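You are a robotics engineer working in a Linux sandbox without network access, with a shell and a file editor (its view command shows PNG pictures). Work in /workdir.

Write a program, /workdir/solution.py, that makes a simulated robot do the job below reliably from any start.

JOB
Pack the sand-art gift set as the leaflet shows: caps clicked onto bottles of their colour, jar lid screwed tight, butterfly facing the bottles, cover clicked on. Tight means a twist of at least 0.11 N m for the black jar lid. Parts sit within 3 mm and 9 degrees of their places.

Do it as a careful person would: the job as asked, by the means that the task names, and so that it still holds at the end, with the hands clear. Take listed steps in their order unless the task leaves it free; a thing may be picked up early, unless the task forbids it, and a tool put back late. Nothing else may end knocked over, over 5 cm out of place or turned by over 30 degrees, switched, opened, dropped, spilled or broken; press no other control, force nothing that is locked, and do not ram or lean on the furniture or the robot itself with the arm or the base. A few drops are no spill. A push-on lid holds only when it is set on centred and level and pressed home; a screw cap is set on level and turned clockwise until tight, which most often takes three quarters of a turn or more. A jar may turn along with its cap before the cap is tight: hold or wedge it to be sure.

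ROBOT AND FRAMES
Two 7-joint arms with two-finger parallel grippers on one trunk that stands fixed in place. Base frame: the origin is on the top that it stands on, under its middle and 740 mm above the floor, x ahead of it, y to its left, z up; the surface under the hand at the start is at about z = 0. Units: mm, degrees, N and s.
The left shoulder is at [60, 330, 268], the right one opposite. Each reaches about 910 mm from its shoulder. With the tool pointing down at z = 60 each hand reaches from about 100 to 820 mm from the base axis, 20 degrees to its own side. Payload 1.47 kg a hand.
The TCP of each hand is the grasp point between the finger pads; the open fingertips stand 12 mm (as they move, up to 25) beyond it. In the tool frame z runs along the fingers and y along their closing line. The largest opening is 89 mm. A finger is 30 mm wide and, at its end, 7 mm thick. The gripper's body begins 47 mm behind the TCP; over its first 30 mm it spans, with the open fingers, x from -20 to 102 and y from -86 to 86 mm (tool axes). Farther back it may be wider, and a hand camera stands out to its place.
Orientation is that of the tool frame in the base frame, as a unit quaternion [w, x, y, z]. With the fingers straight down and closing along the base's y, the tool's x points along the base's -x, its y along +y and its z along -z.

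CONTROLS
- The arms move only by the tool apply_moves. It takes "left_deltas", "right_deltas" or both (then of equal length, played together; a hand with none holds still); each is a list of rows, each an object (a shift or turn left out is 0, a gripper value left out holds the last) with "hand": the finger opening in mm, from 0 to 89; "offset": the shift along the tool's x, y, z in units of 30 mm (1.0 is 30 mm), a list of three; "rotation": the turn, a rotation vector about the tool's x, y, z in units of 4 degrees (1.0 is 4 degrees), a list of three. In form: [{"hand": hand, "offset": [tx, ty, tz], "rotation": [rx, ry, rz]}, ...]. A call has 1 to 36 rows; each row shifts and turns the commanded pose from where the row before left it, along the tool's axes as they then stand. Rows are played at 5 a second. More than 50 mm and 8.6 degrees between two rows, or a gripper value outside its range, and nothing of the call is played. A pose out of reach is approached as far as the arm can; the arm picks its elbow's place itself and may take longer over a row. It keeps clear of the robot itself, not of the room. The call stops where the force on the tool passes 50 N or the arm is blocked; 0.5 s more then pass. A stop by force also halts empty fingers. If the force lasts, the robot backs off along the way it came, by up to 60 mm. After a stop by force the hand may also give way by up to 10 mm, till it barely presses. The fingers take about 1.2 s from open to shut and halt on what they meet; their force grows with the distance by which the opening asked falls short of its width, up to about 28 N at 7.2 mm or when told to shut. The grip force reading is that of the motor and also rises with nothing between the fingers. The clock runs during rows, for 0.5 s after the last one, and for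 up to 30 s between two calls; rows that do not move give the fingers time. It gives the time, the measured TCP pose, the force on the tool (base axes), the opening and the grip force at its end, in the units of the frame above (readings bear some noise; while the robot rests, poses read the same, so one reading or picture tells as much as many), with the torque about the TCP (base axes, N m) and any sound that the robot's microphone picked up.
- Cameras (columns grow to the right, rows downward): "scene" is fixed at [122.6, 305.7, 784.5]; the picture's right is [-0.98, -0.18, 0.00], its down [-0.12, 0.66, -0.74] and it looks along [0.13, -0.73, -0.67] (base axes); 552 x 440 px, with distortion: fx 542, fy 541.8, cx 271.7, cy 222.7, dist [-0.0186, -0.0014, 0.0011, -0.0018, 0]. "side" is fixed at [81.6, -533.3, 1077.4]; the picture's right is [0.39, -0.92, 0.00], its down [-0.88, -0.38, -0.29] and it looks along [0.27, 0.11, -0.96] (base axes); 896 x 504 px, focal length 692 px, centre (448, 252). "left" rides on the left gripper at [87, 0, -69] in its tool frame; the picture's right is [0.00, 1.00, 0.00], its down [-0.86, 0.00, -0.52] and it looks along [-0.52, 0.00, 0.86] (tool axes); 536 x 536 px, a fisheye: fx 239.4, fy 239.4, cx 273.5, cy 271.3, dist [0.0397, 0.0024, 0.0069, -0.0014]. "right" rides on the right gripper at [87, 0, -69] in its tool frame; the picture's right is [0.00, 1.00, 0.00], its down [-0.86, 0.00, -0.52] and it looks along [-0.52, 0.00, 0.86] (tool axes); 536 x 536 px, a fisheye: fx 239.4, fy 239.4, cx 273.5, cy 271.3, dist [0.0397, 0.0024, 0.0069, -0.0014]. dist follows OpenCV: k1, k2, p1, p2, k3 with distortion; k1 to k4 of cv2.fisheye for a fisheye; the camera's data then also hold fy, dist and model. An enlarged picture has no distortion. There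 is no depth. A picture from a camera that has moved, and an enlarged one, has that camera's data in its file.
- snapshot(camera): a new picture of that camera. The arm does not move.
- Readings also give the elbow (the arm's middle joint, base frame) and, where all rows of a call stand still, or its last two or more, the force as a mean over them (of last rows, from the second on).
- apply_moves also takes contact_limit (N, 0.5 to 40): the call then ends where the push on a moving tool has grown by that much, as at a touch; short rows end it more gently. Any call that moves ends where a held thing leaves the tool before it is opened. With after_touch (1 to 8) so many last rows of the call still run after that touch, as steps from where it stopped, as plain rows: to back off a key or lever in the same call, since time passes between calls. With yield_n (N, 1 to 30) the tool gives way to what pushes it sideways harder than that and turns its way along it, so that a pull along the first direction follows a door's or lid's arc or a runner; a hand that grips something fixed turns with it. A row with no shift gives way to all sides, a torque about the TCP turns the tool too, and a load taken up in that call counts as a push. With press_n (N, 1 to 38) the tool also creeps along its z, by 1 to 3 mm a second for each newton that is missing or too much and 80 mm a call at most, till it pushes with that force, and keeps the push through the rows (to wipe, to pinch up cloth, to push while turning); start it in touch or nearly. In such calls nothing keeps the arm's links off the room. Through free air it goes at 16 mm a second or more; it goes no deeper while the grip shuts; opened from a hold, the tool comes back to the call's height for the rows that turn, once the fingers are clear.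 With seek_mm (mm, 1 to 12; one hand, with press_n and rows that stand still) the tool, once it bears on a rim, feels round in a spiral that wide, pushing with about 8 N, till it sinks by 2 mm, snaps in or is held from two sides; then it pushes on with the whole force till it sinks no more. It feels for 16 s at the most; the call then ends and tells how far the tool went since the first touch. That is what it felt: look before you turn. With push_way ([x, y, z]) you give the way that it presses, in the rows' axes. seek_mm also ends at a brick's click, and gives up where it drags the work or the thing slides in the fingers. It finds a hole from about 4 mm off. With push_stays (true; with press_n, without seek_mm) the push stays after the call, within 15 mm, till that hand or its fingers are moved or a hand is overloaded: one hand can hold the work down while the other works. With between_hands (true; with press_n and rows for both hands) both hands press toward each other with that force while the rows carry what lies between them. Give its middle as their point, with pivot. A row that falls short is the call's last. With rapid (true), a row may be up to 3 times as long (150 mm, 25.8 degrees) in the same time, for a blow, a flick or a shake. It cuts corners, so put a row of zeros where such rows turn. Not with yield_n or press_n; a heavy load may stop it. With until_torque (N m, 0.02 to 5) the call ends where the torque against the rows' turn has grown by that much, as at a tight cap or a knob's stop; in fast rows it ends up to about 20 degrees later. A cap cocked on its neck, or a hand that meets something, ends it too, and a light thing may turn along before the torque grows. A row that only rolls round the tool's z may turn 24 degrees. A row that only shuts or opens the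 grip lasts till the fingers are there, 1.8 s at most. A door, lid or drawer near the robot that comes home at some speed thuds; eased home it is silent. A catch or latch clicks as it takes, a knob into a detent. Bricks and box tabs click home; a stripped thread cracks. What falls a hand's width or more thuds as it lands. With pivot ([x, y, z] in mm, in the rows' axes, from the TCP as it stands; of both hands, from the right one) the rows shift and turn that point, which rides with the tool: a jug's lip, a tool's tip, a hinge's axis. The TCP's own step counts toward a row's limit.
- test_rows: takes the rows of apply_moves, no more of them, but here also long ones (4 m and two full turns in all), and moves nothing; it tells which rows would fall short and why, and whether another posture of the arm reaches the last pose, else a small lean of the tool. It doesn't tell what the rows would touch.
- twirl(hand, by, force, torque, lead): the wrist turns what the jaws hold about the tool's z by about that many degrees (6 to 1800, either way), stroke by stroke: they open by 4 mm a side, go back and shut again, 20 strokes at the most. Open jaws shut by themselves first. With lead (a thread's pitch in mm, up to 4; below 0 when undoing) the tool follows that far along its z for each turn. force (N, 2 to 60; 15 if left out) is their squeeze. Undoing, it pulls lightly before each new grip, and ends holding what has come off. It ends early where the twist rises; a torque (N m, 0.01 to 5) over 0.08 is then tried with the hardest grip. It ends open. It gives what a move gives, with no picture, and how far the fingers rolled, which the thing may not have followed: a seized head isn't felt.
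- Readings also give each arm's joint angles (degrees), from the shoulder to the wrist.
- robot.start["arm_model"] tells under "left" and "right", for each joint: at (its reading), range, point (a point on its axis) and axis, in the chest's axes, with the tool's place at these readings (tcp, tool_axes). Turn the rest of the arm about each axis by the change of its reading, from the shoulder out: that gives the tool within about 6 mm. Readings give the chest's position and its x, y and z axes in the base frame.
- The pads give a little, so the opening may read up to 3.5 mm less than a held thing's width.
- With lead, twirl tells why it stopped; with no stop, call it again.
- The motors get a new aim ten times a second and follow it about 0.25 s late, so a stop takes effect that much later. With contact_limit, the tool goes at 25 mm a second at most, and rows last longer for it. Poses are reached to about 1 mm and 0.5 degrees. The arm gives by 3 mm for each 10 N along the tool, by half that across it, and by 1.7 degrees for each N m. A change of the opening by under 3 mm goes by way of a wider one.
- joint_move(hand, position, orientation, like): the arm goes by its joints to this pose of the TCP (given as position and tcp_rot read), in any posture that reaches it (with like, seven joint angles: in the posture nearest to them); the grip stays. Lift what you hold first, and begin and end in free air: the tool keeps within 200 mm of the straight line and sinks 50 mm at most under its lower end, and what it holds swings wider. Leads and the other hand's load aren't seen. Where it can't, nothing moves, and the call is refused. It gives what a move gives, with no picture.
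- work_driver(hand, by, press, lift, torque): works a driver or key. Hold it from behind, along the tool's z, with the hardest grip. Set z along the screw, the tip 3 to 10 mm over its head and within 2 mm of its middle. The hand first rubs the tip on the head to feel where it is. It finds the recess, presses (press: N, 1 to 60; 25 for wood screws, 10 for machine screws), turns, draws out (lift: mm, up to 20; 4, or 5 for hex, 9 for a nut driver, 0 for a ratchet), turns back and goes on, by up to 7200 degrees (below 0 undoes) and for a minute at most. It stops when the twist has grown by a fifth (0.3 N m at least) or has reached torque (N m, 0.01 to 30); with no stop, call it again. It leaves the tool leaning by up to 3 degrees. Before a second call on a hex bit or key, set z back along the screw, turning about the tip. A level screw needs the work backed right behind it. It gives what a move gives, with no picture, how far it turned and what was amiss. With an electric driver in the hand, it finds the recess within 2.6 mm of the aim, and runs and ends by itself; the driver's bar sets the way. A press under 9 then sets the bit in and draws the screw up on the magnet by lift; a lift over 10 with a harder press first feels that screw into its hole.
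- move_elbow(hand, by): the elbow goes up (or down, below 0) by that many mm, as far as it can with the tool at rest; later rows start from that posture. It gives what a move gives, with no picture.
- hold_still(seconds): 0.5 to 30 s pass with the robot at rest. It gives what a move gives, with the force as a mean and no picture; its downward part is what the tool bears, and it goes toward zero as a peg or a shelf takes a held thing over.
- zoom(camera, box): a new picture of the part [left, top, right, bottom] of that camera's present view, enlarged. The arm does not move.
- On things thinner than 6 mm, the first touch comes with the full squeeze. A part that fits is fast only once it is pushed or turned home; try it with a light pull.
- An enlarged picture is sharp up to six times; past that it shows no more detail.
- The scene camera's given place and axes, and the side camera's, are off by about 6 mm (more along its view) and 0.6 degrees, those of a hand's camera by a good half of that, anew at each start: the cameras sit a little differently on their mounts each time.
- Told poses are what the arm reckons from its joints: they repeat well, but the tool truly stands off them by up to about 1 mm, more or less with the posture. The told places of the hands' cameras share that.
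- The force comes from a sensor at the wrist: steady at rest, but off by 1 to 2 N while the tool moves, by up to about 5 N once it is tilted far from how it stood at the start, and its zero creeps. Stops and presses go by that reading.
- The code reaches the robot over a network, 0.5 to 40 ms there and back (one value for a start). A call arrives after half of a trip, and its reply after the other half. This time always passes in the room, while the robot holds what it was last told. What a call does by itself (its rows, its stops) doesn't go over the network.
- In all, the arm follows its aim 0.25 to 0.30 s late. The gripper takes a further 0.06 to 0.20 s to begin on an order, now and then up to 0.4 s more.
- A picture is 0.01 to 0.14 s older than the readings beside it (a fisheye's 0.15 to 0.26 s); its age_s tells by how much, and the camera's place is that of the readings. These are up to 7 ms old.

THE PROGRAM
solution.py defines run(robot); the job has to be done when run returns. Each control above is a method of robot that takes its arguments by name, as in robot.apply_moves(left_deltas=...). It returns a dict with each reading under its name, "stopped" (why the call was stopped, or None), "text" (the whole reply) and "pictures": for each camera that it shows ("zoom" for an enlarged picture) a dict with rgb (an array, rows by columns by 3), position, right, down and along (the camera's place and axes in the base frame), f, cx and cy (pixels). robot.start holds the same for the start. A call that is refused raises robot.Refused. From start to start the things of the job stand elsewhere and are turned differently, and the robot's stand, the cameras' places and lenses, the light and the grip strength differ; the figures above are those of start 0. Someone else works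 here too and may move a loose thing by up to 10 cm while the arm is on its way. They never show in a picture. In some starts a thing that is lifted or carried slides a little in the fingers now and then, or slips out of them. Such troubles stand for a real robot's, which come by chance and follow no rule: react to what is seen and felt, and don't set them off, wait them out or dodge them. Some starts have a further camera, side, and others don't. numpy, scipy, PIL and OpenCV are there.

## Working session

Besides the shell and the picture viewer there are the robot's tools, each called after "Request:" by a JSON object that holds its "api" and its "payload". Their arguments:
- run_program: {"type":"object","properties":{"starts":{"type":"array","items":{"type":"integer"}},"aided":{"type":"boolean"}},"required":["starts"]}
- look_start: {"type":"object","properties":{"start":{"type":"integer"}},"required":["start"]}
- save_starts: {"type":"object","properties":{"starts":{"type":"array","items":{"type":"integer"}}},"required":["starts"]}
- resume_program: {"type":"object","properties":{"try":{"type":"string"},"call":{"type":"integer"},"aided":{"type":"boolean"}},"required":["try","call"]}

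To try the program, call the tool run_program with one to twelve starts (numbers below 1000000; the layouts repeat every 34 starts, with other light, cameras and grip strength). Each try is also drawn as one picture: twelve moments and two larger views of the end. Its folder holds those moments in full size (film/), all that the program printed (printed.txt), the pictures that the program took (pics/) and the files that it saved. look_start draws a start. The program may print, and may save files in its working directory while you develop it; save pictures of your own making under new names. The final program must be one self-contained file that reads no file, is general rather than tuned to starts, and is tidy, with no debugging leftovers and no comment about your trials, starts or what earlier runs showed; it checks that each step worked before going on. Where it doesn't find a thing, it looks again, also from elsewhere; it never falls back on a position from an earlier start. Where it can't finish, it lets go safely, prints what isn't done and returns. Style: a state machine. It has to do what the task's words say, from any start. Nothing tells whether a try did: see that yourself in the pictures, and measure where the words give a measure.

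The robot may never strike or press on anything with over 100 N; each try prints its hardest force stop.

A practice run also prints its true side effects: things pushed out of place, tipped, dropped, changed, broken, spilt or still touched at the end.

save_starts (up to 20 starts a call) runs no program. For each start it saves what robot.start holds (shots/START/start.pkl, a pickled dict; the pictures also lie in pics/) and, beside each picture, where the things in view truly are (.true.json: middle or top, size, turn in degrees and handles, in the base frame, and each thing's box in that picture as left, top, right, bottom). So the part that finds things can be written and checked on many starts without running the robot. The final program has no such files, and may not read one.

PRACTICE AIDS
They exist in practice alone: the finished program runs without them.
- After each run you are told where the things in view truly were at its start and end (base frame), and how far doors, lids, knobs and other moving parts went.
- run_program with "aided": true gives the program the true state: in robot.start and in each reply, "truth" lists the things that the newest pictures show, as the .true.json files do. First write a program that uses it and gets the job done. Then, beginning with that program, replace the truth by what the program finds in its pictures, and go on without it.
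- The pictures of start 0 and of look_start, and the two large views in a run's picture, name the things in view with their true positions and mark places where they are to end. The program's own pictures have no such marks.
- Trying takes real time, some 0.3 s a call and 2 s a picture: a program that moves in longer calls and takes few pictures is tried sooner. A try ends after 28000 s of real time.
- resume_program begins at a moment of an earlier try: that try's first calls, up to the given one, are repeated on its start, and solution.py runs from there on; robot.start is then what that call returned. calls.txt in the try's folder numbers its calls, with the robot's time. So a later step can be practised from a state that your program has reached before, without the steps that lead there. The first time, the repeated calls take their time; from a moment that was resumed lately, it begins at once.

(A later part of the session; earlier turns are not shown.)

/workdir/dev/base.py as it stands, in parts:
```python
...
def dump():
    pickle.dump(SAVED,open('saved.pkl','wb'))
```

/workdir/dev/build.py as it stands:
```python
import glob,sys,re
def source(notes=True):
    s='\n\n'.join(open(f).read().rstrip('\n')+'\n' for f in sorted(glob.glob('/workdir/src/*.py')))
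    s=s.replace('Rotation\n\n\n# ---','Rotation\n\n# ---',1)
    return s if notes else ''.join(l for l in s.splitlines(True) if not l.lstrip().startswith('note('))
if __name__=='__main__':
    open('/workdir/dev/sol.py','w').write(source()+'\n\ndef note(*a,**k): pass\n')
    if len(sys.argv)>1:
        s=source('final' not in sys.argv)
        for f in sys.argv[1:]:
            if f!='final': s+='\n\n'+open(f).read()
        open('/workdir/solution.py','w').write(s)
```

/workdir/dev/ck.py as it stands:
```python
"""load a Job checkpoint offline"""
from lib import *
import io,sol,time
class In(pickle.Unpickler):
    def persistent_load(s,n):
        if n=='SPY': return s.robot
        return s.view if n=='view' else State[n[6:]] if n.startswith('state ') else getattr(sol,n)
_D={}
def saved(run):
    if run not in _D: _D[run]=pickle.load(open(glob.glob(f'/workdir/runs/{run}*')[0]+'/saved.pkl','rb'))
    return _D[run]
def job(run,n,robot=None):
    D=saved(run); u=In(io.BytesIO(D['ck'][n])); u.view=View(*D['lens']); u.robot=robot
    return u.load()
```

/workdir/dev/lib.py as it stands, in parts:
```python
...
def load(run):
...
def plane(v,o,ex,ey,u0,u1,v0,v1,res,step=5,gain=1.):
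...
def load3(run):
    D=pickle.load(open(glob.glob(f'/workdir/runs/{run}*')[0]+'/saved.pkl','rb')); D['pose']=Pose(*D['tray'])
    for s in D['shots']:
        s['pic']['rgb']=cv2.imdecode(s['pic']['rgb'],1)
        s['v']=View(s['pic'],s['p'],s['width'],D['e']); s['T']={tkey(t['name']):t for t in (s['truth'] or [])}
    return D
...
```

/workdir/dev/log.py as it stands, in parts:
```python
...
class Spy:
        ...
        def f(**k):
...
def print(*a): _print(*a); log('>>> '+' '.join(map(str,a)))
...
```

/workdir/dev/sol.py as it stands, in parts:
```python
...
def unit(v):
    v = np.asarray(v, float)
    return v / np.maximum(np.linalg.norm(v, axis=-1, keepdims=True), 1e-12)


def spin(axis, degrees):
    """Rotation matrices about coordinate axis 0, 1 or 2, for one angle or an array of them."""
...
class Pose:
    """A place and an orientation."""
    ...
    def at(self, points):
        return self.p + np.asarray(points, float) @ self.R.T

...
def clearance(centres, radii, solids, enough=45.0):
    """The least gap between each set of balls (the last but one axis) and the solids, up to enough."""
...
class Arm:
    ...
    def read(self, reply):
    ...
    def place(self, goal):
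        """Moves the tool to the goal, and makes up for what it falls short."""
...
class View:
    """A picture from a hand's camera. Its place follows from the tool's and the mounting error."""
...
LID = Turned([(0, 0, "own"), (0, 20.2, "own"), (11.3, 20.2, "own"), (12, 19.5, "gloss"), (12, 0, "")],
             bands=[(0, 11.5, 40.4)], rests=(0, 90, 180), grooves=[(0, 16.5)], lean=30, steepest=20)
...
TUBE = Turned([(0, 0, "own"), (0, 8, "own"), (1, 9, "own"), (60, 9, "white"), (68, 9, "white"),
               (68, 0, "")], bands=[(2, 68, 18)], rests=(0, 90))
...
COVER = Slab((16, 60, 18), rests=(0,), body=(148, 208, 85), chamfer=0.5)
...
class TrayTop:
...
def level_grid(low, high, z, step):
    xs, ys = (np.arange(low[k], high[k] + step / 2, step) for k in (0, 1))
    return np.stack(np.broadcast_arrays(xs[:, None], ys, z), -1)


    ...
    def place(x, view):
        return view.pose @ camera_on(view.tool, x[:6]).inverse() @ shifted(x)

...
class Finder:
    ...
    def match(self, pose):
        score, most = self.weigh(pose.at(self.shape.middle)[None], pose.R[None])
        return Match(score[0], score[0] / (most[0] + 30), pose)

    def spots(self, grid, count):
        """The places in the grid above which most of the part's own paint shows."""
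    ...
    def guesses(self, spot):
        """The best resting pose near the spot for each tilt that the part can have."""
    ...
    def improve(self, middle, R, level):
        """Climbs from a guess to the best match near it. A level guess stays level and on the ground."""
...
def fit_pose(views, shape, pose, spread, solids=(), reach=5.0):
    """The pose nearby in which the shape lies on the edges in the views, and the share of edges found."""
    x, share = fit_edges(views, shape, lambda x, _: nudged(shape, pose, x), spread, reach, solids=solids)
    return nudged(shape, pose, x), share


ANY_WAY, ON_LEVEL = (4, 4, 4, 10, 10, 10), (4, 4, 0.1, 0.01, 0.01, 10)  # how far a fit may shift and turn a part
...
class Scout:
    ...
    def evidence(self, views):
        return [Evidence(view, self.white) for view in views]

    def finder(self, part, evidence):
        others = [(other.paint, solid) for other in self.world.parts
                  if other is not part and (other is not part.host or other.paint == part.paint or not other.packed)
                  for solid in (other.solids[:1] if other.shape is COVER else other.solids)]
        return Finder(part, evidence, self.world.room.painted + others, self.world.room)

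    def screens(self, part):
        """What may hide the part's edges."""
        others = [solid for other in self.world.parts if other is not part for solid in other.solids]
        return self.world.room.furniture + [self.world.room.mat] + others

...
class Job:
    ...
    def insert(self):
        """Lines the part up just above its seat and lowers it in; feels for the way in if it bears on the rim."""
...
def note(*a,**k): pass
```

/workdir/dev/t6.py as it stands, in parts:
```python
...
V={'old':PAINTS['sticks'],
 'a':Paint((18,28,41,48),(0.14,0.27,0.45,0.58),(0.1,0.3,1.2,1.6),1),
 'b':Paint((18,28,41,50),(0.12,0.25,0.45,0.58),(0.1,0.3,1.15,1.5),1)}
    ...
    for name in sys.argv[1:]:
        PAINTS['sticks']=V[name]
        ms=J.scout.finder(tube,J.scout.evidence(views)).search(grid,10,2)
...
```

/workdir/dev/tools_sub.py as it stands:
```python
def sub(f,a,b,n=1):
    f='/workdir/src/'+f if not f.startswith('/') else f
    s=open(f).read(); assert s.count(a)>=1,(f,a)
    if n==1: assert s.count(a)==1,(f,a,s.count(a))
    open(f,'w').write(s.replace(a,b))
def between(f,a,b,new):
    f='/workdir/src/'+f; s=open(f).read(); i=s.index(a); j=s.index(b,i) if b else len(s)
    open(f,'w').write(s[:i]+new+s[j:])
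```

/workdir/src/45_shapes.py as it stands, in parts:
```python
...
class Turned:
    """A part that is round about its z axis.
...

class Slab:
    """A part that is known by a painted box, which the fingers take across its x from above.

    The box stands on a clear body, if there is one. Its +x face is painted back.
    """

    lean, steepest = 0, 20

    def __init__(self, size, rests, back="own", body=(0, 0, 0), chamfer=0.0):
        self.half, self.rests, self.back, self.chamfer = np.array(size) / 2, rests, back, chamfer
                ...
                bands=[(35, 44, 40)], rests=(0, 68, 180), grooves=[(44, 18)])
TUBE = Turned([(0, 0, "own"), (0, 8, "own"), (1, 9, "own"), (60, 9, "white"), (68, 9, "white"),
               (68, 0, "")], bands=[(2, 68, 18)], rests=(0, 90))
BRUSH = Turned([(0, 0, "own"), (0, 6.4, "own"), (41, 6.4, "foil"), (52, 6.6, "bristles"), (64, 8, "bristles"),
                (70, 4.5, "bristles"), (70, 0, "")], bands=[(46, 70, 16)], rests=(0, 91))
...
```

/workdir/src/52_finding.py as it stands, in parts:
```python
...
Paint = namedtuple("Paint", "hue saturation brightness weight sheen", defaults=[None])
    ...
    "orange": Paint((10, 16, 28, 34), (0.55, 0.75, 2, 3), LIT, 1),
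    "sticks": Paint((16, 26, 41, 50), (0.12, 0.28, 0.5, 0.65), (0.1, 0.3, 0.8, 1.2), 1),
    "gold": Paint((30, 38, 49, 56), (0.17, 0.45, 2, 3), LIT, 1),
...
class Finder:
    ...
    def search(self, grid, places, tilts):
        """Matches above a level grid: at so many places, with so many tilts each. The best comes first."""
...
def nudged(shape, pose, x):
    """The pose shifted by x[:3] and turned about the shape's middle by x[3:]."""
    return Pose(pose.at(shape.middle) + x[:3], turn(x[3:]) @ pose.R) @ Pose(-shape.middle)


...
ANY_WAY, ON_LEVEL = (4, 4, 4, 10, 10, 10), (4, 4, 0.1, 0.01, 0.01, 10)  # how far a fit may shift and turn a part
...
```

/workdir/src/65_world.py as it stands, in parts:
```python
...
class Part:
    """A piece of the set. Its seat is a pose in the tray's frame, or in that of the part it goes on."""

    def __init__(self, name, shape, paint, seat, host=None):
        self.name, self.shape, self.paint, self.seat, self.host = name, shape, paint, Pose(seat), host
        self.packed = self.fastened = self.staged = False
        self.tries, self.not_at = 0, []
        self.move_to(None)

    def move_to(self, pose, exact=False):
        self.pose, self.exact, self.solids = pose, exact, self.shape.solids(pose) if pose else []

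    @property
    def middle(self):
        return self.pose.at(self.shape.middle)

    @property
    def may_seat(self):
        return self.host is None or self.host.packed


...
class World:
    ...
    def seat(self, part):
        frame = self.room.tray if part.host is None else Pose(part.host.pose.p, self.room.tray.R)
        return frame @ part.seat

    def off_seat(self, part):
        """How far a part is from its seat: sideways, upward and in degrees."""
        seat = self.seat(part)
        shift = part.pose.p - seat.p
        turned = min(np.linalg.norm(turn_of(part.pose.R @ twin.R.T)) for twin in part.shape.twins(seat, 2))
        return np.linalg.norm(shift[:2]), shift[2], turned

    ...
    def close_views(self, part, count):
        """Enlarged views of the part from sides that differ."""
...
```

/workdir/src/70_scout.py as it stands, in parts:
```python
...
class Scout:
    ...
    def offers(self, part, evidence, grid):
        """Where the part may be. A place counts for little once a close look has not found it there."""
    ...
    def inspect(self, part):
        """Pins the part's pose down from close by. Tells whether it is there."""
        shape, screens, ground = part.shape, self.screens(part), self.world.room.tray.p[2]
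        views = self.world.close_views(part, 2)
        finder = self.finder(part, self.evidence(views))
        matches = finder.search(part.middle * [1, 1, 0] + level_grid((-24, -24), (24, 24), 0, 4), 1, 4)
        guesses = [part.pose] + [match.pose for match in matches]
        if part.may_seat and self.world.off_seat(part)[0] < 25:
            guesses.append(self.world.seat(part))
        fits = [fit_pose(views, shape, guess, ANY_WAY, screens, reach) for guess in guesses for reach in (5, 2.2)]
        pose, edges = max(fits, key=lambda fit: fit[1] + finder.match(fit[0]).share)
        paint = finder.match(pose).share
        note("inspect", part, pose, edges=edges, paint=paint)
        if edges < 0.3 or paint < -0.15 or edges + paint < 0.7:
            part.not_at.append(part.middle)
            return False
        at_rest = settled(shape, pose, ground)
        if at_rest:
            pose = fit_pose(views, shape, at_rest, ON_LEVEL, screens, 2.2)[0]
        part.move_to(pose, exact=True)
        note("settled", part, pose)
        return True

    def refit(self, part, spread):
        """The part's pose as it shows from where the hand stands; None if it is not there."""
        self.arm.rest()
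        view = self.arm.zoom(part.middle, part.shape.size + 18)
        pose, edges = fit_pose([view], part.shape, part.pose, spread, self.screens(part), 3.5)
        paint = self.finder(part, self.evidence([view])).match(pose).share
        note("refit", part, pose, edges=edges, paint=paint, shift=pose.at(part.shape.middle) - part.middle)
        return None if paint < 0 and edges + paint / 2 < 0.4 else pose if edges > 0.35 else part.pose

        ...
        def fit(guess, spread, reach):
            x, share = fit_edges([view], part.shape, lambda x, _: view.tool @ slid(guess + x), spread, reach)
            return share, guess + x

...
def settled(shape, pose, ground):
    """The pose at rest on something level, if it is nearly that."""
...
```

View /workdir/view/a.png

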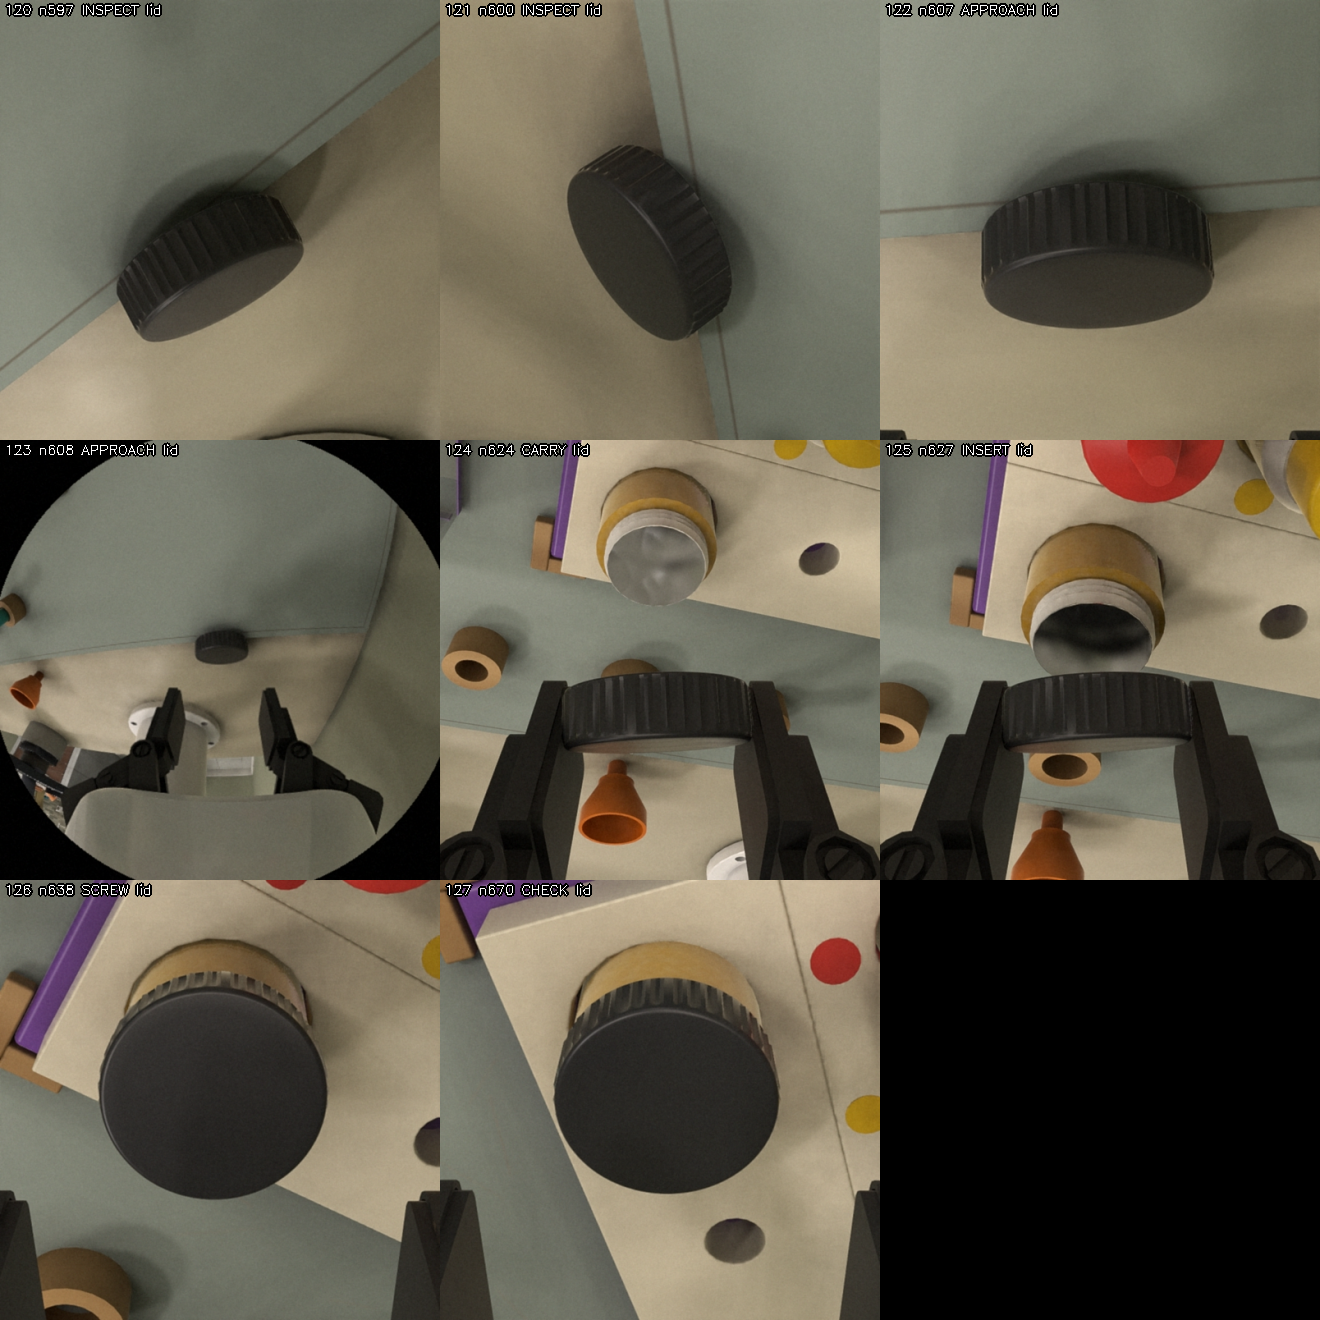

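```bash
cd /workdir/dev; cat > t7.py <<'E'
from ck import *
import sol
# collect all inspect cases: checkpoint + two views + truth
CASES=[]
import os
for run in sorted(glob.glob('/workdir/runs/03[6-9]_*')+glob.glob('/workdir/runs/04*')):
    run=run.split('/')[-1]
    if not os.path.exists(f'/workdir/runs/{run}/saved.pkl'): continue
    D=load3(run); S=D['shots']; ck=saved(run)['ck']; ns=sorted(ck); i=0
    while i<len(S)-1:
        if S[i]['tag'].startswith('INSPECT') and S[i+1]['tag']==S[i]['tag']:
            name=S[i]['tag'][8:]; n=max(k for k in ns if k<S[i]['n'])
            t=S[i+1]['T'].get(name) or S[i]['T'].get(name)
            CASES.append(dict(run=run,i=i,name=name,ck=ck[n],lens=saved(run)['lens'],t=t,shots=[dict(pic=dict(s['pic'],rgb=cv2.imencode('.png',s['pic']['rgb'])[1]),p=s['p'],width=s['width']) for s in S[i:i+2]])); i+=2
        else: i+=1
    import ck as _c; _c._D.clear()
pickle.dump(CASES,open('inspects.pkl','wb')); print(len(CASES))
E
python3 t7.py; cat > il.py <<'E'
from ck import *
import sol
def cases(f=lambda C:True):
    for C in pickle.load(open('inspects.pkl','rb')):
        if not f(C): continue
        u=In(io.BytesIO(C['ck'])); u.view=View(*C['lens']); u.robot=None; J=u.load()
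        views=[View(dict(s['pic'],rgb=cv2.imdecode(s['pic']['rgb'],1)),s['p'],s['width'],J.arm.mount_error) for s in C['shots']]
        J.world.close_views=lambda part,n,views=views: views
        yield C,J,next(p for p in J.parts if p.name==C['name']),views
E
cat > t8.py <<'E'
from il import *
for C,J,part,views in cases(lambda C:C['run'][-3:]=='181' and C['name']=='lid'):
    sc=J.scout; finder=sc.finder(part,sc.evidence(views)); print(C['t'])
    for spot in finder.spots(part.middle * [1, 1, 0] + level_grid((-24, -24), (24, 24), 0, 4),1):
        print('spot',spot)
        for g in finder.guesses(spot):
            m=finder.improve(*g[1:]); print(round(g[0]),g[1],Pose(g[1],g[2]).tilt,'->',round(m.score),round(m.share,2),m.pose.at(LID.middle),m.pose.tilt)
            for reach in (5,2.2):
                p,e=fit_pose(views,LID,m.pose,ANY_WAY,sc.screens(part),reach); print('    ',p.at(LID.middle)-C['t']['centre'],p.tilt,e,finder.match(p).share)
    for yaw in (0,90,180,270):
        R=spin(2,yaw)@spin(1,31); p=Pose(np.array(C['t']['centre'])-R@LID.middle,R); print(yaw,finder.match(p)[:2]); p,e=fit_pose(views,LID,p,ANY_WAY,sc.screens(part),3); print('    ',p.at(LID.middle)-C['t']['centre'],p.tilt,e,finder.match(p)[:2])
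E
python3 t8.py
```

```text
138
{'name': 'black jar lid', 'centre': [200.0, -410.0, 15.0], 'size': [40.0, 40.0, 12.0], 'yaw': 147.0, 'tilt': 31, 'foot_top_z': [-4.0, 34.0]}
spot [ 212.05 -414.38   22.43]
953 [ 201.51 -414.38    6.23] 0.0 -> 1059 0.66 [ 198.28 -414.16    6.23] 0.0
     [-0.47 -2.55 -8.19] 8.651013135467585 0.5238770256657961 0.6590958699376631
     [-1.14 -2.7  -7.76] 8.762583729049874 0.5196565787624504 0.6791490356812995
585 [ 201.51 -409.11   20.43] 90.0 -> 1174 0.65 [ 199.25 -414.19    5.8 ] 38.69072604875179
     [  0.54  -4.76 -10.16] 40.04465136493441 0.46049431197286245 0.6409507888629387
     [  0.51  -4.77 -10.17] 39.63331163953917 0.464535290386211 0.641021694559584
1003 [ 201.51 -414.38    6.23] 180.0 -> 1074 0.66 [ 199.08 -413.67    6.23] 180.0
     [ 0.35 -2.26 -7.45] 172.08103525991734 0.4133518887713054 0.6728858723364233
     [ -1.48  -3.79 -10.2 ] 174.9009366966862 0.4068104461359758 0.6599837846242051
1030 [ 201.51 -414.38   15.53] 29.999999999999993 -> 1094 0.65 [ 199.28 -413.91    8.74] 11.50055411792656
     [ 0.17 -3.29 -8.  ] 12.21610499010789 0.5253260401152864 0.6671079744209768
     [ 0.18 -3.41 -8.37] 11.60248042996358 0.5202362017511131 0.6556066313874791
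0 (np.float64(961.5911722609553), np.float64(0.541650045107683))
     [ 1.09 -0.94  0.84] 28.106861143890224 0.33009045692855693 (np.float64(981.904122859037), np.float64(0.5573557041656))
90 (np.float64(967.0152986651858), np.float64(0.6763556855075814))
     [ 1.18 -1.02  0.46] 25.419165731868016 0.41051384545343444 (np.float64(980.2945219292519), np.float64(0.6959481748933724))
180 (np.float64(796.7476690246933), np.float64(0.896451408639587))
     [-0.11 -0.75  2.14] 31.59793637467293 0.8414986868133277 (np.float64(777.3048331759903), np.float64(0.909938221241188))
270 (np.float64(656.5597919807907), np.float64(0.529983393144273))
     [ 1.06 -0.56  0.04] 22.90560680244452 0.3623296287042306 (np.float64(778.1871779537437), np.float64(0.5724023817407718))
```

```bash
cd /workdir && python3 - <<'E'
import sys; sys.path.insert(0,'dev')
from tools_sub import *
sub('src/52_finding.py','"sticks": Paint((16, 26, 41, 50), (0.12, 0.28, 0.5, 0.65), (0.1, 0.3, 0.8, 1.2), 1),','"sticks": Paint((18, 28, 41, 50), (0.12, 0.25, 0.45, 0.58), (0.1, 0.3, 1.15, 1.5), 1),')
between('src/70_scout.py','        fits = [fit_pose(views, shape, guess','        at_rest = settled','''        fits = [fit_pose(views, shape, guess, ANY_WAY, screens, reach) for guess in guesses for reach in (5, 2.2)]
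        pose, edges = max(fits, key=merit)
        for _ in range(4):
            if edges < 0.68:
                guesses = [nudged(shape, pose, x) for x in self.arm.dice.normal(size=(10, 6)) * (3, 3, 5, 18, 18, 18)]
                pose, edges = max([(pose, edges), *(fit_pose(views, shape, guess, ANY_WAY, screens) for guess in guesses)], key=merit)
        paint = finder.match(pose).share
        note("inspect", part, pose, edges=edges, paint=paint)
        if edges < 0.3 or paint < -0.15 or edges + paint < 0.7:
            part.not_at.append(part.middle)
            return False
''')
sub('src/70_scout.py','''        guesses = [part.pose] +''','''        merit = lambda fit: fit[1] + finder.match(fit[0]).share
        guesses = [part.pose] +''')
E
cat dev/tools_sub.py; sed -n 60,90p src/70_scout.py; python3 dev/build.py; cd dev; cat > t9.py <<'E'
from il import *
L=[]
sol.note=lambda tag,part,pose,**k: L.append((tag,pose,k))
for C,J,part,views in cases():
    L.clear(); t0=time.time(); ok=J.scout.inspect(part); dt=time.time()-t0; t=C['t']; _,pose,k=L[0]; pose=L[-1][1]
    if not t: err=None
    else: err=pose.at(part.shape.middle if part.shape is not COVER else (0,0,51.5))-t['centre']
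    bad= err is not None and (np.linalg.norm(err)>3 or abs(pose.tilt-t['tilt'])>5)
    if bad or not ok or k['edges']<.68 or k['paint']<.55: print(C['run'][-3:],C['i'],C['name'],'ok' if ok else 'REJ','BAD' if bad else '',None if err is None else err.round(1),f"tilt {pose.tilt:.0f}/{t and t['tilt']} e{k['edges']:.2f} p{k['paint']:.2f} {dt:.1f}s",flush=True)
E
time python3 t9.py
```

```text
def sub(f,a,b,n=1):
    f='/workdir/src/'+f if not f.startswith('/') else f
    s=open(f).read(); assert s.count(a)>=1,(f,a)
    if n==1: assert s.count(a)==1,(f,a,s.count(a))
    open(f,'w').write(s.replace(a,b))
def between(f,a,b,new):
    f='/workdir/src/'+f; s=open(f).read(); i=s.index(a); j=s.index(b,i) if b else len(s)
    open(f,'w').write(s[:i]+new+s[j:])
            for part, match in share_out(offers).items() if offers else ():
                part.move_to(match.pose)
        self.world.unknown = []

    def offers(self, part, evidence, grid):
        """Where the part may be. A place counts for little once a close look has not found it there."""
        finder = self.finder(part, evidence)
        matches = finder.search(grid, 10, 2)
        if part.may_seat:
            matches.append(finder.match(self.world.seat(part)))
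        for match in matches:
            middle = match.pose.at(part.shape.middle)
            misses = sum(np.linalg.norm(middle - place) < 20 for place in part.not_at)
            if match.share > 0.05:
                yield match._replace(score=match.score * 0.1 ** misses)

    def inspect(self, part):
        """Pins the part's pose down from close by. Tells whether it is there."""
        shape, screens, ground = part.shape, self.screens(part), self.world.room.tray.p[2]
        views = self.world.close_views(part, 2)
        finder = self.finder(part, self.evidence(views))
        matches = finder.search(part.middle * [1, 1, 0] + level_grid((-24, -24), (24, 24), 0, 4), 1, 4)
        guesses = [part.pose] + [match.pose for match in matches]
        if part.may_seat and self.world.off_seat(part)[0] < 25:
            guesses.append(self.world.seat(part))
        fits = [fit_pose(views, shape, guess, ANY_WAY, screens, reach) for guess in guesses for reach in (5, 2.2)]
        pose, edges = max(fits, key=lambda fit: fit[1] + finder.match(fit[0]).share)
        paint = finder.match(pose).share
        note("inspect", part, pose, edges=edges, paint=paint)
        if edges < 0.3 or paint < -0.15 or edges + paint < 0.7:
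            part.not_at.append(part.middle)
170 23 yellow bottle REJ BAD [-197.   105.4   23.4] tilt 4/90 e0.30 p0.46 0.7s
170 44 green bottle ok  [ 0.1 -0.5 -0.3] tilt 0/0 e0.63 p0.92 0.7s
170 53 blue bottle ok  [ 0.5 -0.3 -0.5] tilt 0/0 e0.59 p0.84 0.7s
170 60 pink bottle ok  [-1.1 -0.3 -0.5] tilt 0/0 e0.59 p0.81 0.7s
170 127 tube ok  [ 0.8 -0.3 -0.1] tilt 0/0 e0.46 p0.55 0.7s
170 140 brush ok  [ 0.1 -1.7  0.1] tilt 0/0 e0.80 p0.53 0.5s
170 142 card ok  [ 0.8 -0.2 -0.7] tilt 0/0 e0.50 p0.99 0.8s
170 152 cover ok  None tilt 0/None e0.67 p0.97 0.5s
179 142 tube REJ BAD [ 6.1 -1.2 -2.4] tilt 93/90 e0.57 p0.00 0.6s
179 151 tube REJ BAD [ 106.1 -106.    38.3] tilt 6/90 e0.28 p-0.70 0.4s
179 160 tube ok  [-0.2  0.   0.2] tilt 90/90 e0.70 p0.21 0.6s
179 167 tube REJ  [ 0.4  0.3 -0.8] tilt 87/90 e0.63 p-0.21 0.4s
179 176 tube ok BAD [-76.  457.1   0.1] tilt 90/90 e0.79 p0.16 0.4s
179 187 tube REJ BAD [100.5 256.   10.3] tilt 80/90 e0.17 p0.32 0.6s
179 196 tube REJ BAD [-62.2 456.4   3. ] tilt 79/90 e0.24 p0.00 0.3s
179 205 tube ok BAD [-75.3 450.5  -8.8] tilt 105/90 e0.92 p0.00 0.3s
179 216 tube ok BAD [ 94.9 266.6  46.9] tilt 0/90 e0.33 p0.41 0.6s
180 102 lid ok  [-0.2 -0.4 -0.4] tilt 0/0 e0.93 p0.55 1.0s
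180 118 lid ok  [ 0.1 -0.1 -0.2] tilt 2/0 e0.93 p0.50 1.0s
180 132 tube ok  [ 0.  -0.4 -0.5] tilt 0/0 e0.64 p0.69 0.6s
180 145 card ok  [ 0.8  0.2 -0.9] tilt 0/0 e0.63 p0.99 0.8s
181 44 blue bottle ok  [-0.1 -0.6  0.3] tilt 0/0 e0.83 p0.54 0.7s
181 120 lid ok BAD [-0.6 -1.  -8.8] tilt 0/31 e0.52 p0.68 0.8s
181 135 tube ok  [ 0.1 -0.3  0.6] tilt 0/0 e0.55 p0.37 0.5s
181 149 card ok  [ 1.1 -0.9  0.1] tilt 0/0 e0.50 p0.99 0.8s
184 128 tube ok  [ 0.6  0.1 -0.2] tilt 0/0 e0.83 p0.24 0.5s
202 143 tube ok  [ 0.3  0.1 -0.3] tilt 0/0 e0.50 p0.57 0.6s
202 156 card ok  [ 0.7  0.1 -0.7] tilt 0/0 e0.50 p0.99 0.8sTraceback (most recent call last):
  File "<stdin>", line 3, in <module>
  File "/workdir/dev/tools_sub.py", line 3, in sub
    s=open(f).read(); assert s.count(a)>=1,(f,a)
      ~~~~^^^
FileNotFoundError: [Errno 2] No such file or directory: '/workdir/src/src/52_finding.py'

real	1m41.834s
user	1m40.247s
sys	0m1.713s
```

```bash
cd /workdir && python3 - <<'E'
import sys; sys.path.insert(0,'dev')
from tools_sub import *
sub('52_finding.py','"sticks": Paint((16, 26, 41, 50), (0.12, 0.28, 0.5, 0.65), (0.1, 0.3, 0.8, 1.2), 1),','"sticks": Paint((18, 28, 41, 50), (0.12, 0.25, 0.45, 0.58), (0.1, 0.3, 1.15, 1.5), 1),')
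between('70_scout.py','    def offers(','    def refit(','''    def offers(self, part, evidence, grid):
        """Where the part may be. A place counts for little once a close look has not found it there."""
        finder = self.finder(part, evidence)
        matches = finder.search(grid, 10, 2)
        if part.may_seat:
            matches.append(finder.match(self.world.seat(part)))
        for match in matches:
            if match.share > 0.05:
                yield match._replace(score=match.score * 0.1 ** part.misses_at(match.pose))

    def inspect(self, part):
        """Pins the part's pose down from close by. Tells whether it is there; a second look asks for less."""
        shape, screens = part.shape, self.screens(part)
        views = self.world.close_views(part, 2)
        finder = self.finder(part, self.evidence(views))

        def best_fit(guesses):
            fits = [fit_pose(views, shape, guess, ANY_WAY, screens, reach) for guess in guesses for reach in (5, 2.2)]
            return max(((pose, edges, finder.match(pose).share) for pose, edges in fits), key=lambda fit: sum(fit[1:]))

        matches = finder.search(part.middle * [1, 1, 0] + level_grid((-24, -24), (24, 24), 0, 4), 1, 4)
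        seats = [self.world.seat(part)] if part.may_seat and self.world.off_seat(part)[0] < 25 else []
        pose, edges, paint = best_fit([part.pose, *seats, *(match.pose for match in matches)])
        for jolts in self.arm.dice.normal(size=(4, 6, 6)) * (3, 3, 5, 18, 18, 18):
            if edges < 0.68 and isinstance(shape, Turned):
                pose, edges, paint = best_fit([pose, *(nudged(shape, pose, x) for x in jolts)])
        note("inspect", part, pose, edges=edges, paint=paint)
        least_edges, least_paint = (0.3, 0.05) if part.misses_at(part.pose) else (0.4, 0.3)
        if edges < least_edges or paint < least_paint:
            part.not_at.append(part.middle)
            return False
        at_rest = settled(shape, pose, self.world.room.tray.p[2])
        if at_rest:
            pose = fit_pose(views, shape, at_rest, ON_LEVEL, screens, 2.2)[0]
        part.move_to(pose, exact=True)
        note("settled", part, pose)
        return True

''')
sub('65_world.py','''    @property
    def may_seat(self):''','''    def misses_at(self, pose):
        """How often it was looked for in vain at about this place."""
        return sum(np.linalg.norm(pose.at(self.shape.middle) - place) < 20 for place in self.not_at)

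    @property
    def may_seat(self):''')
E
python3 dev/build.py; cd dev; time python3 t9.py
```

```text
170 23 yellow bottle REJ BAD [-197.9  106.9   23.7] tilt 5/90 e0.29 p0.46 3.3s
170 44 green bottle ok  [ 0.1 -0.5 -0.3] tilt 0/0 e0.63 p0.92 3.3s
170 53 blue bottle ok  [ 0.5 -0.3 -0.5] tilt 0/0 e0.60 p0.85 3.2s
170 60 pink bottle ok  [-1.1 -0.2 -0.5] tilt 0/0 e0.59 p0.81 3.3s
170 127 tube ok  [ 0.8 -0.3 -0.1] tilt 0/0 e0.44 p0.61 2.7s
170 140 brush ok  [ 0.1 -1.7  0.1] tilt 0/0 e0.80 p0.53 0.5s
170 142 card ok  [ 0.8 -0.2 -0.7] tilt 0/0 e0.50 p0.99 0.8s
170 152 cover ok  None tilt 0/None e0.67 p0.97 0.5s
179 142 tube ok BAD [  3.6  -6.  -14.7] tilt 89/90 e0.64 p0.41 2.7s
179 151 tube REJ BAD [115.8 -97.8  28. ] tilt 45/90 e0.16 p-0.00 2.9s
179 160 tube ok BAD [ 6.6 -0.1  0.2] tilt 90/90 e0.58 p0.65 2.7s
179 167 tube ok  [0.1 0.1 0.3] tilt 90/90 e0.63 p0.66 2.7s
179 176 tube REJ BAD [-76.1 456.1  -2.1] tilt 94/90 e0.79 p0.16 0.3s
179 187 tube ok BAD [ 88.9 244.1  20.1] tilt 151/90 e0.59 p0.47 2.4s
179 196 tube REJ BAD [-72.9 459.1   4.5] tilt 121/90 e0.51 p0.00 2.0s
179 205 tube REJ BAD [-75.3 450.5  -8.8] tilt 105/90 e0.92 p0.00 0.3s
179 216 tube ok BAD [ 94.5 269.   46. ] tilt 14/90 e0.38 p0.42 2.7s
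180 102 lid ok  [-0.2 -0.4 -0.4] tilt 0/0 e0.93 p0.55 0.9s
180 118 lid ok  [ 0.1 -0.1 -0.2] tilt 2/0 e0.93 p0.50 0.9s
180 132 tube ok  [ 0.  -0.4 -0.5] tilt 0/0 e0.64 p0.71 3.0s
180 145 card ok  [ 0.8  0.2 -0.9] tilt 0/0 e0.63 p0.99 0.8s
181 44 blue bottle ok  [-0.1 -0.6  0.3] tilt 0/0 e0.83 p0.54 0.7s
181 135 tube ok  [ 0.1 -0.3  0.6] tilt 0/0 e0.55 p0.62 3.0s
181 149 card ok  [ 1.1 -0.9  0.1] tilt 0/0 e0.50 p0.99 0.8s
184 128 tube ok  [ 0.6  0.1 -0.2] tilt 0/0 e0.83 p0.53 0.7s
202 143 tube ok  [ 0.3  0.1 -0.3] tilt 0/0 e0.50 p0.71 2.5s
202 156 card ok  [ 0.7  0.1 -0.7] tilt 0/0 e0.50 p0.99 0.7s
real	2m15.316s
user	2m13.223s
sys	0m2.161s
```

```bash
cd /workdir/dev; cat > t10.py <<'E'
from il import *
ims=[]
for C,J,part,views in cases(lambda C:C['name']=='tube' and (C['run'][-3:],C['i']) in (('179',167),('179',142),('170',127))):
    t=C['t']; best=[]
    f=J.scout.finder(part,J.scout.evidence(views))
    for k in ((90,-90) if t['tilt'] else (0,)):
        R=spin(2,t['yaw']+k)@spin(1,t['tilt']); p=Pose(np.array(t['centre'])-R@TUBE.middle,R); p,e=fit_pose(views,TUBE,p,(1,1,1,1,1,1),J.scout.screens(part),2); best.append((e+f.match(p).share,p)); print(k,e,f.match(p).share,p.at(TUBE.middle)-t['centre'])
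    p=max(best,key=lambda b:b[0])[1]
    for v in views:
        side=unit(np.cross(p.axis,v.pose.p-p.at(TUBE.middle)))
        ims.append(plane(v,p.p,side,p.axis,-16,16,-10,80,9,step=4,gain=1.3))
cv2.imwrite('/workdir/view/a.png',np.hstack(ims))
E
python3 t10.py
```

```text
0 0.4196265467481043 0.5802776041365449 [-0.34 -0.16 -0.42]
90 0.6978362921135279 0.5190609673047482 [ 0.36 -0.23  0.07]
-90 0.6247668641281434 0.25800993076277157 [ 0.05 -0.28 -0.08]
90 0.723758988461356 0.621036523391135 [0.15 0.16 0.47]
-90 0.670382194698771 0.2563147196478025 [0.46 0.29 0.32]
```

View /workdir/view/a.png

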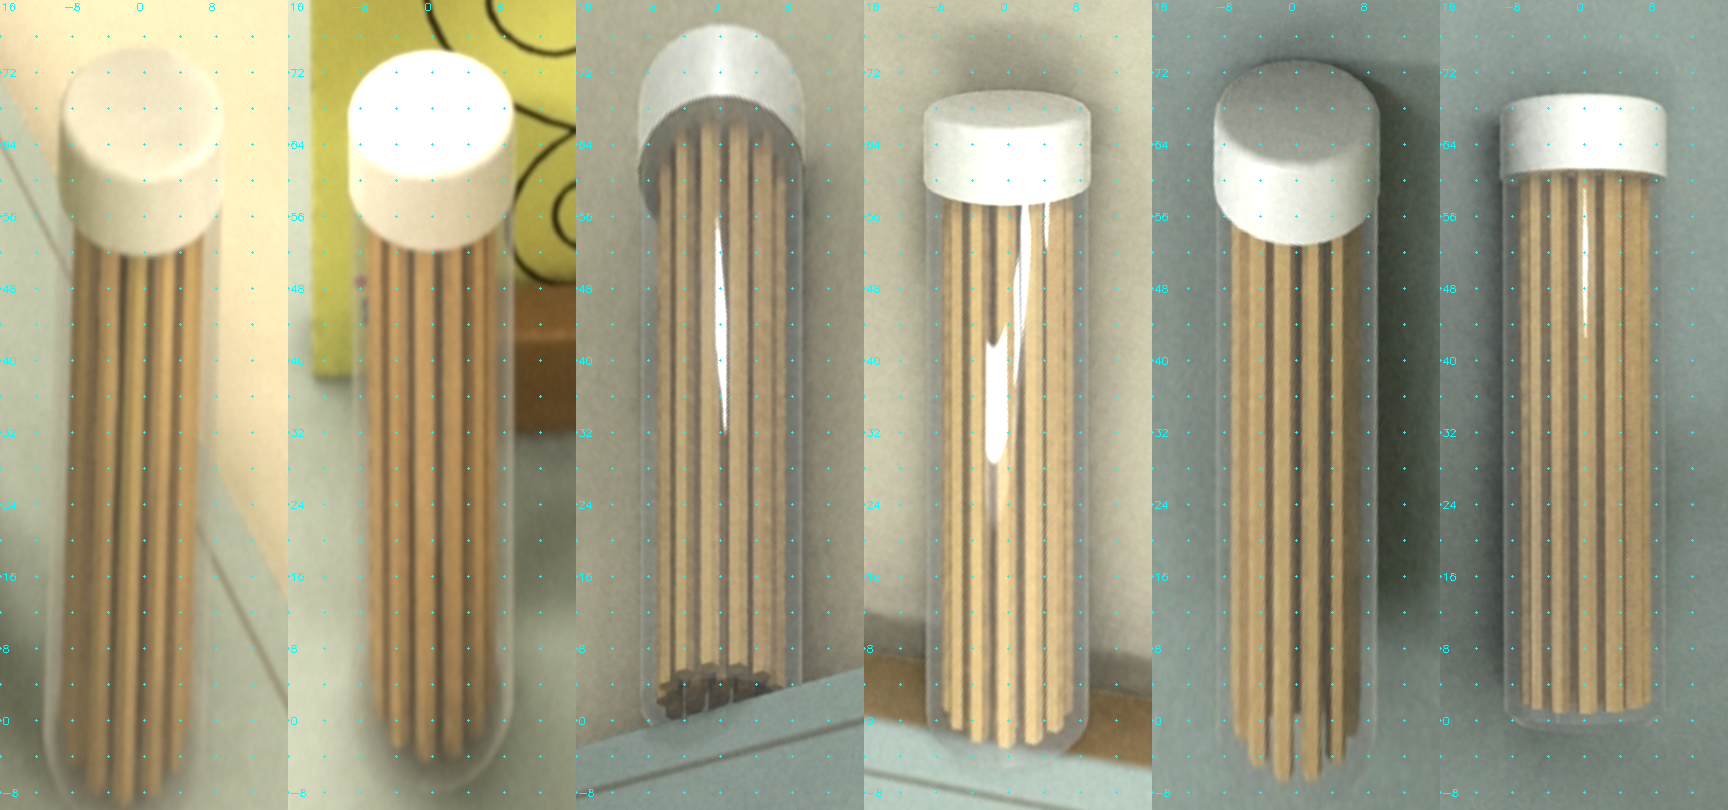

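```bash
cd /workdir && python3 - <<'E'
import sys; sys.path.insert(0,'dev')
from tools_sub import *
between('45_shapes.py','TUBE = Turned','BRUSH = Turned','''TUBE = Cased([(0, 0, "plain"), (0, 8, "plain"), (1, 9, "plain"), (68, 9, "plain"), (68, 0, "")],
             content=[(1, 0, "plain"), (1, 7.2, "own"), (60, 7.2, "plain"), (60, 9.1, "white"), (68, 9.1, "white"),
                      (68, 0, "")], bands=[(2, 68, 18)], rests=(0, 90))
''')
sub('45_shapes.py','''class Slab:
''','''class Cased(Turned):
    """A round part with a clear wall. It is known by what shows through."""

    def __init__(self, rings, content, **handling):
        super().__init__(rings, **handling)
        seen = Turned(content, **handling)
        self.skin, self.edges = seen.skin, seen.edges


class Slab:
''')
sub('70_scout.py','''            return max(((pose, edges, finder.match(pose).share) for pose, edges in fits), key=lambda fit: sum(fit[1:]))
''','''            return max(((pose, edges, finder.match(pose).share) for pose, edges in fits), key=merit)

        def merit(fit):
            sunk = -clearance(fit[0].at(shape.outline), 0, self.world.room.grounds)
            return fit[1] + fit[2] - 0.08 * max(sunk - 2, 0)
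''')
E
python3 dev/build.py; cd dev; sed -i 's/in cases():/in cases(lambda C:len(sys.argv)<2 or C["name"] in sys.argv[1:]):/; s/if bad or not ok or/if len(sys.argv)>1 or bad or not ok or/' t9.py; time python3 t9.py tube; python3 - <<'E'
import re
s=open('t6.py').read().replace("PAINTS['sticks']=V[name]","pass"); open('t6.py','w').write(s)
E
python3 t6.py b
```

```text
170 127 tube ok  [ 0.9 -0.2 -0. ] tilt 0/0 e0.59 p0.81 2.5s
179 142 tube ok BAD [ 4.1 -0.4 -0.2] tilt 90/90 e0.68 p0.75 0.6s
179 151 tube REJ BAD [112.5 -97.7  32.7] tilt 44/90 e0.22 p0.02 2.3s
179 160 tube ok BAD [ 6.6 -0.7 -0.5] tilt 90/90 e0.75 p0.78 0.5s
179 167 tube ok  [0.2 0.1 0.4] tilt 90/90 e0.79 p0.82 0.5s
179 176 tube REJ BAD [-77.3 455.   -4.4] tilt 89/90 e0.71 p-0.00 0.3s
179 187 tube ok BAD [100.3 248.4   9.3] tilt 63/90 e0.70 p0.46 2.0s
179 196 tube REJ BAD [-62.3 456.4   6.1] tilt 99/90 e0.47 p0.00 1.9s
179 205 tube REJ BAD [-77.2 445.9  -8.7] tilt 94/90 e0.91 p-0.01 0.6s
179 216 tube ok BAD [ 97.  271.6  46.6] tilt 15/90 e0.38 p0.45 2.2s
180 132 tube ok  [ 0.1 -0.5 -0.5] tilt 0/0 e0.82 p0.86 0.6s
181 135 tube ok  [ 0.1 -0.2  0.5] tilt 0/0 e0.71 p0.80 0.6s
184 128 tube ok  [ 0.6  0.1 -0.2] tilt 0/0 e0.80 p0.69 0.5s
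202 143 tube ok  [ 0.3  0.1 -0.3] tilt 0/0 e0.72 p0.85 0.6s
136 b true ['230/0.55 t0 d2'] false ['24/0.12@[61. 83. 24.]', '20/0.08@[-144.  131.   46.]']
139 b true ['460/0.63 t0 d1'] false ['196/0.37@[ 146. -200.   10.]', '94/0.19@[ 65. -93.  12.]', '58/0.19@[-137.  138.   46.]']
140 b true ['497/0.76 t0 d0'] false ['132/0.21@[ 117. -278.   -8.]', '79/0.16@[ 64. -94.  12.]', '74/0.13@[-80. 106.  46.]']
146 b true ['468/0.77 t0 d1'] false ['114/0.25@[ 65. -92.  11.]', '109/0.45@[-134.  129.   46.]', '95/0.20@[-81. 107.  46.]']
150 b true ['212/0.50 t0 d3'] false ['74/0.16@[ 63. -98.  17.]']
151 b true ['297/0.58 t0 d1'] false ['40/0.15@[-133.  129.   46.]', '34/0.07@[ 64. -93.  15.]', '15/0.06@[-146.   60.   46.]']
170 b true ['193/0.49 t0 d1'] false ['60/0.21@[-134.  128.   46.]', '26/0.13@[62. 84. 23.]']
179 b true ['1191/0.92 t89 d0'] false ['87/0.18@[ 65. -93.  10.]', '28/0.07@[-134.  133.   22.]', '14/0.24@[-146.   62.   16.]']
179 b true ['901/0.92 t88 d2'] false ['132/0.36@[-133.  129.   46.]', '85/0.14@[-80. 100.  46.]', '57/0.09@[-63. -96.   4.]']
179 b true ['1508/0.74 t90 d8'] false ['88/0.30@[-143.  141.   46.]', '64/0.28@[-147.   78.   46.]', '58/0.26@[-149.   75.   46.]']
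180 b true ['506/0.79 t0 d1'] false ['119/0.23@[ 134. -196.   10.]', '108/0.23@[ 65. -93.  10.]', '62/0.06@[ 135. -248.   10.]']
181 b true ['467/0.63 t0 d2'] false ['106/0.32@[-134.  128.   31.]', '86/0.18@[ 65. -93.  15.]', '78/0.16@[-81. 106.  46.]']
184 b true ['218/0.52 t0 d2'] false ['51/0.08@[-138.  -97.   46.]', '43/0.11@[ 64. -95.  16.]']
202 b true ['542/0.72 t0 d0'] false ['95/0.20@[ 66. -92.  10.]', '57/0.35@[-148.   56.   29.]', '11/0.15@[-142.  136.   19.]']
real	0m16.145s
user	0m16.077s
sys	0m0.304s
```

```bash
cd /workdir/dev; cat > t11.py <<'E'
from il import *
for C,J,part,views in cases(lambda C:C['name']=='tube' and (C['run'][-3:],C['i']) in (('179',160),('179',142))):
    t=C['t']; sc=J.scout
    f=sc.finder(part,sc.evidence(views))
    R=spin(2,t['yaw']+90)@spin(1,t['tilt']); p=Pose(np.array(t['centre'])-R@TUBE.middle,R); p,e=fit_pose(views,TUBE,p,ANY_WAY,sc.screens(part),2.2); print('true',p.axis,e,f.match(p)[:2],p.at(TUBE.middle)-t['centre'])
    ms=f.search(part.middle * [1, 1, 0] + level_grid((-24, -24), (24, 24), 0, 4), 1, 4)
    ms+=[f.improve(m.pose.at(TUBE.middle), m.pose.R @ spin(0, 180), False) for m in ms[:1]]
    for g in [part.pose]+[m.pose for m in ms]:
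        print(' guess',g.axis,g.at(TUBE.middle)-t['centre'],f.match(g)[:2])
        for reach in (5,2.2):
            p,e=fit_pose(views,TUBE,g,ANY_WAY,sc.screens(part),reach); print('      ',p.axis,round(e,2),round(f.match(p)[1],2),p.at(TUBE.middle)-t['centre'])
E
python3 t11.py
```

```text
true [-1.    0.02  0.01] 0.7818370005105787 (np.float64(864.7173280647312), np.float64(0.8805903627477558)) [ 0.33 -0.35 -0.26]
 guess [ 1.   -0.01  0.02] [ 7.74  0.15 -3.41] (np.float64(612.304547910958), np.float64(0.6103978975093689))
       [ 0.99 -0.05 -0.1 ] 0.68 0.75 [ 6.38 -0.65 -0.82]
       [ 1.   -0.04 -0.08] 0.68 0.59 [ 6.66  1.13 -1.59]
 guess [ 1.   -0.03 -0.03] [ 8.12 -0.91 -1.19] (np.float64(750.3962722384921), np.float64(0.7507816482986576))
       [ 0.99 -0.05 -0.1 ] 0.69 0.71 [ 6.35 -0.66 -0.86]
       [ 0.99 -0.05 -0.09] 0.68 0.71 [ 6.52 -0.55 -0.56]
 guess [0. 0. 1.] [ 6.55  2.61 24.88] (np.float64(170.96860525950848), np.float64(0.25133227997483115))
       [-0.06  0.11  0.99] 0.32 0.11 [ 4.78  2.97 27.79]
       [-0.02  0.04  1.  ] 0.28 0.14 [ 6.13  2.33 28.72]
 guess [-1.    0.01  0.02] [ 0.28 -0.47  0.02] (np.float64(849.5338202741236), np.float64(0.8660097494223234))
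       [-1.    0.02  0.02] 0.78 0.87 [ 0.31 -0.37 -0.32]
       [-1.    0.02  0.02] 0.78 0.87 [ 0.31 -0.37 -0.32]
true [-1.    0.02 -0.  ] 0.7629072508054888 (np.float64(921.0981168285953), np.float64(0.929246692737186)) [ 0.05 -0.01  0.45]
 guess [ 1.   -0.01  0.03] [ 8.23 -0.36 -2.1 ] (np.float64(745.8862690241776), np.float64(0.735919899390483))
       [ 1.   -0.02 -0.  ] 0.75 0.78 [ 7.27 -1.03 -1.48]
       [ 1.   -0.05  0.04] 0.68 0.72 [ 7.86 -0.5  -2.18]
 guess [ 1.   -0.02 -0.05] [ 7.68  0.14 -0.38] (np.float64(931.1482796154069), np.float64(0.8776892480000102))
       [ 1.   -0.03 -0.07] 0.66 0.78 [ 5.99 -0.54 -0.48]
       [ 1.   -0.03 -0.08] 0.64 0.78 [ 6.07 -0.57 -0.46]
 guess [-1.    0.01  0.03] [ 0.89 -0.15  0.95] (np.float64(931.3744922019636), np.float64(0.9155685775439767))
       [-1.    0.02  0.  ] 0.77 0.92 [ 0.23 -0.01  0.44]
       [-1.    0.02  0.  ] 0.77 0.92 [ 0.2  -0.01  0.43]
```

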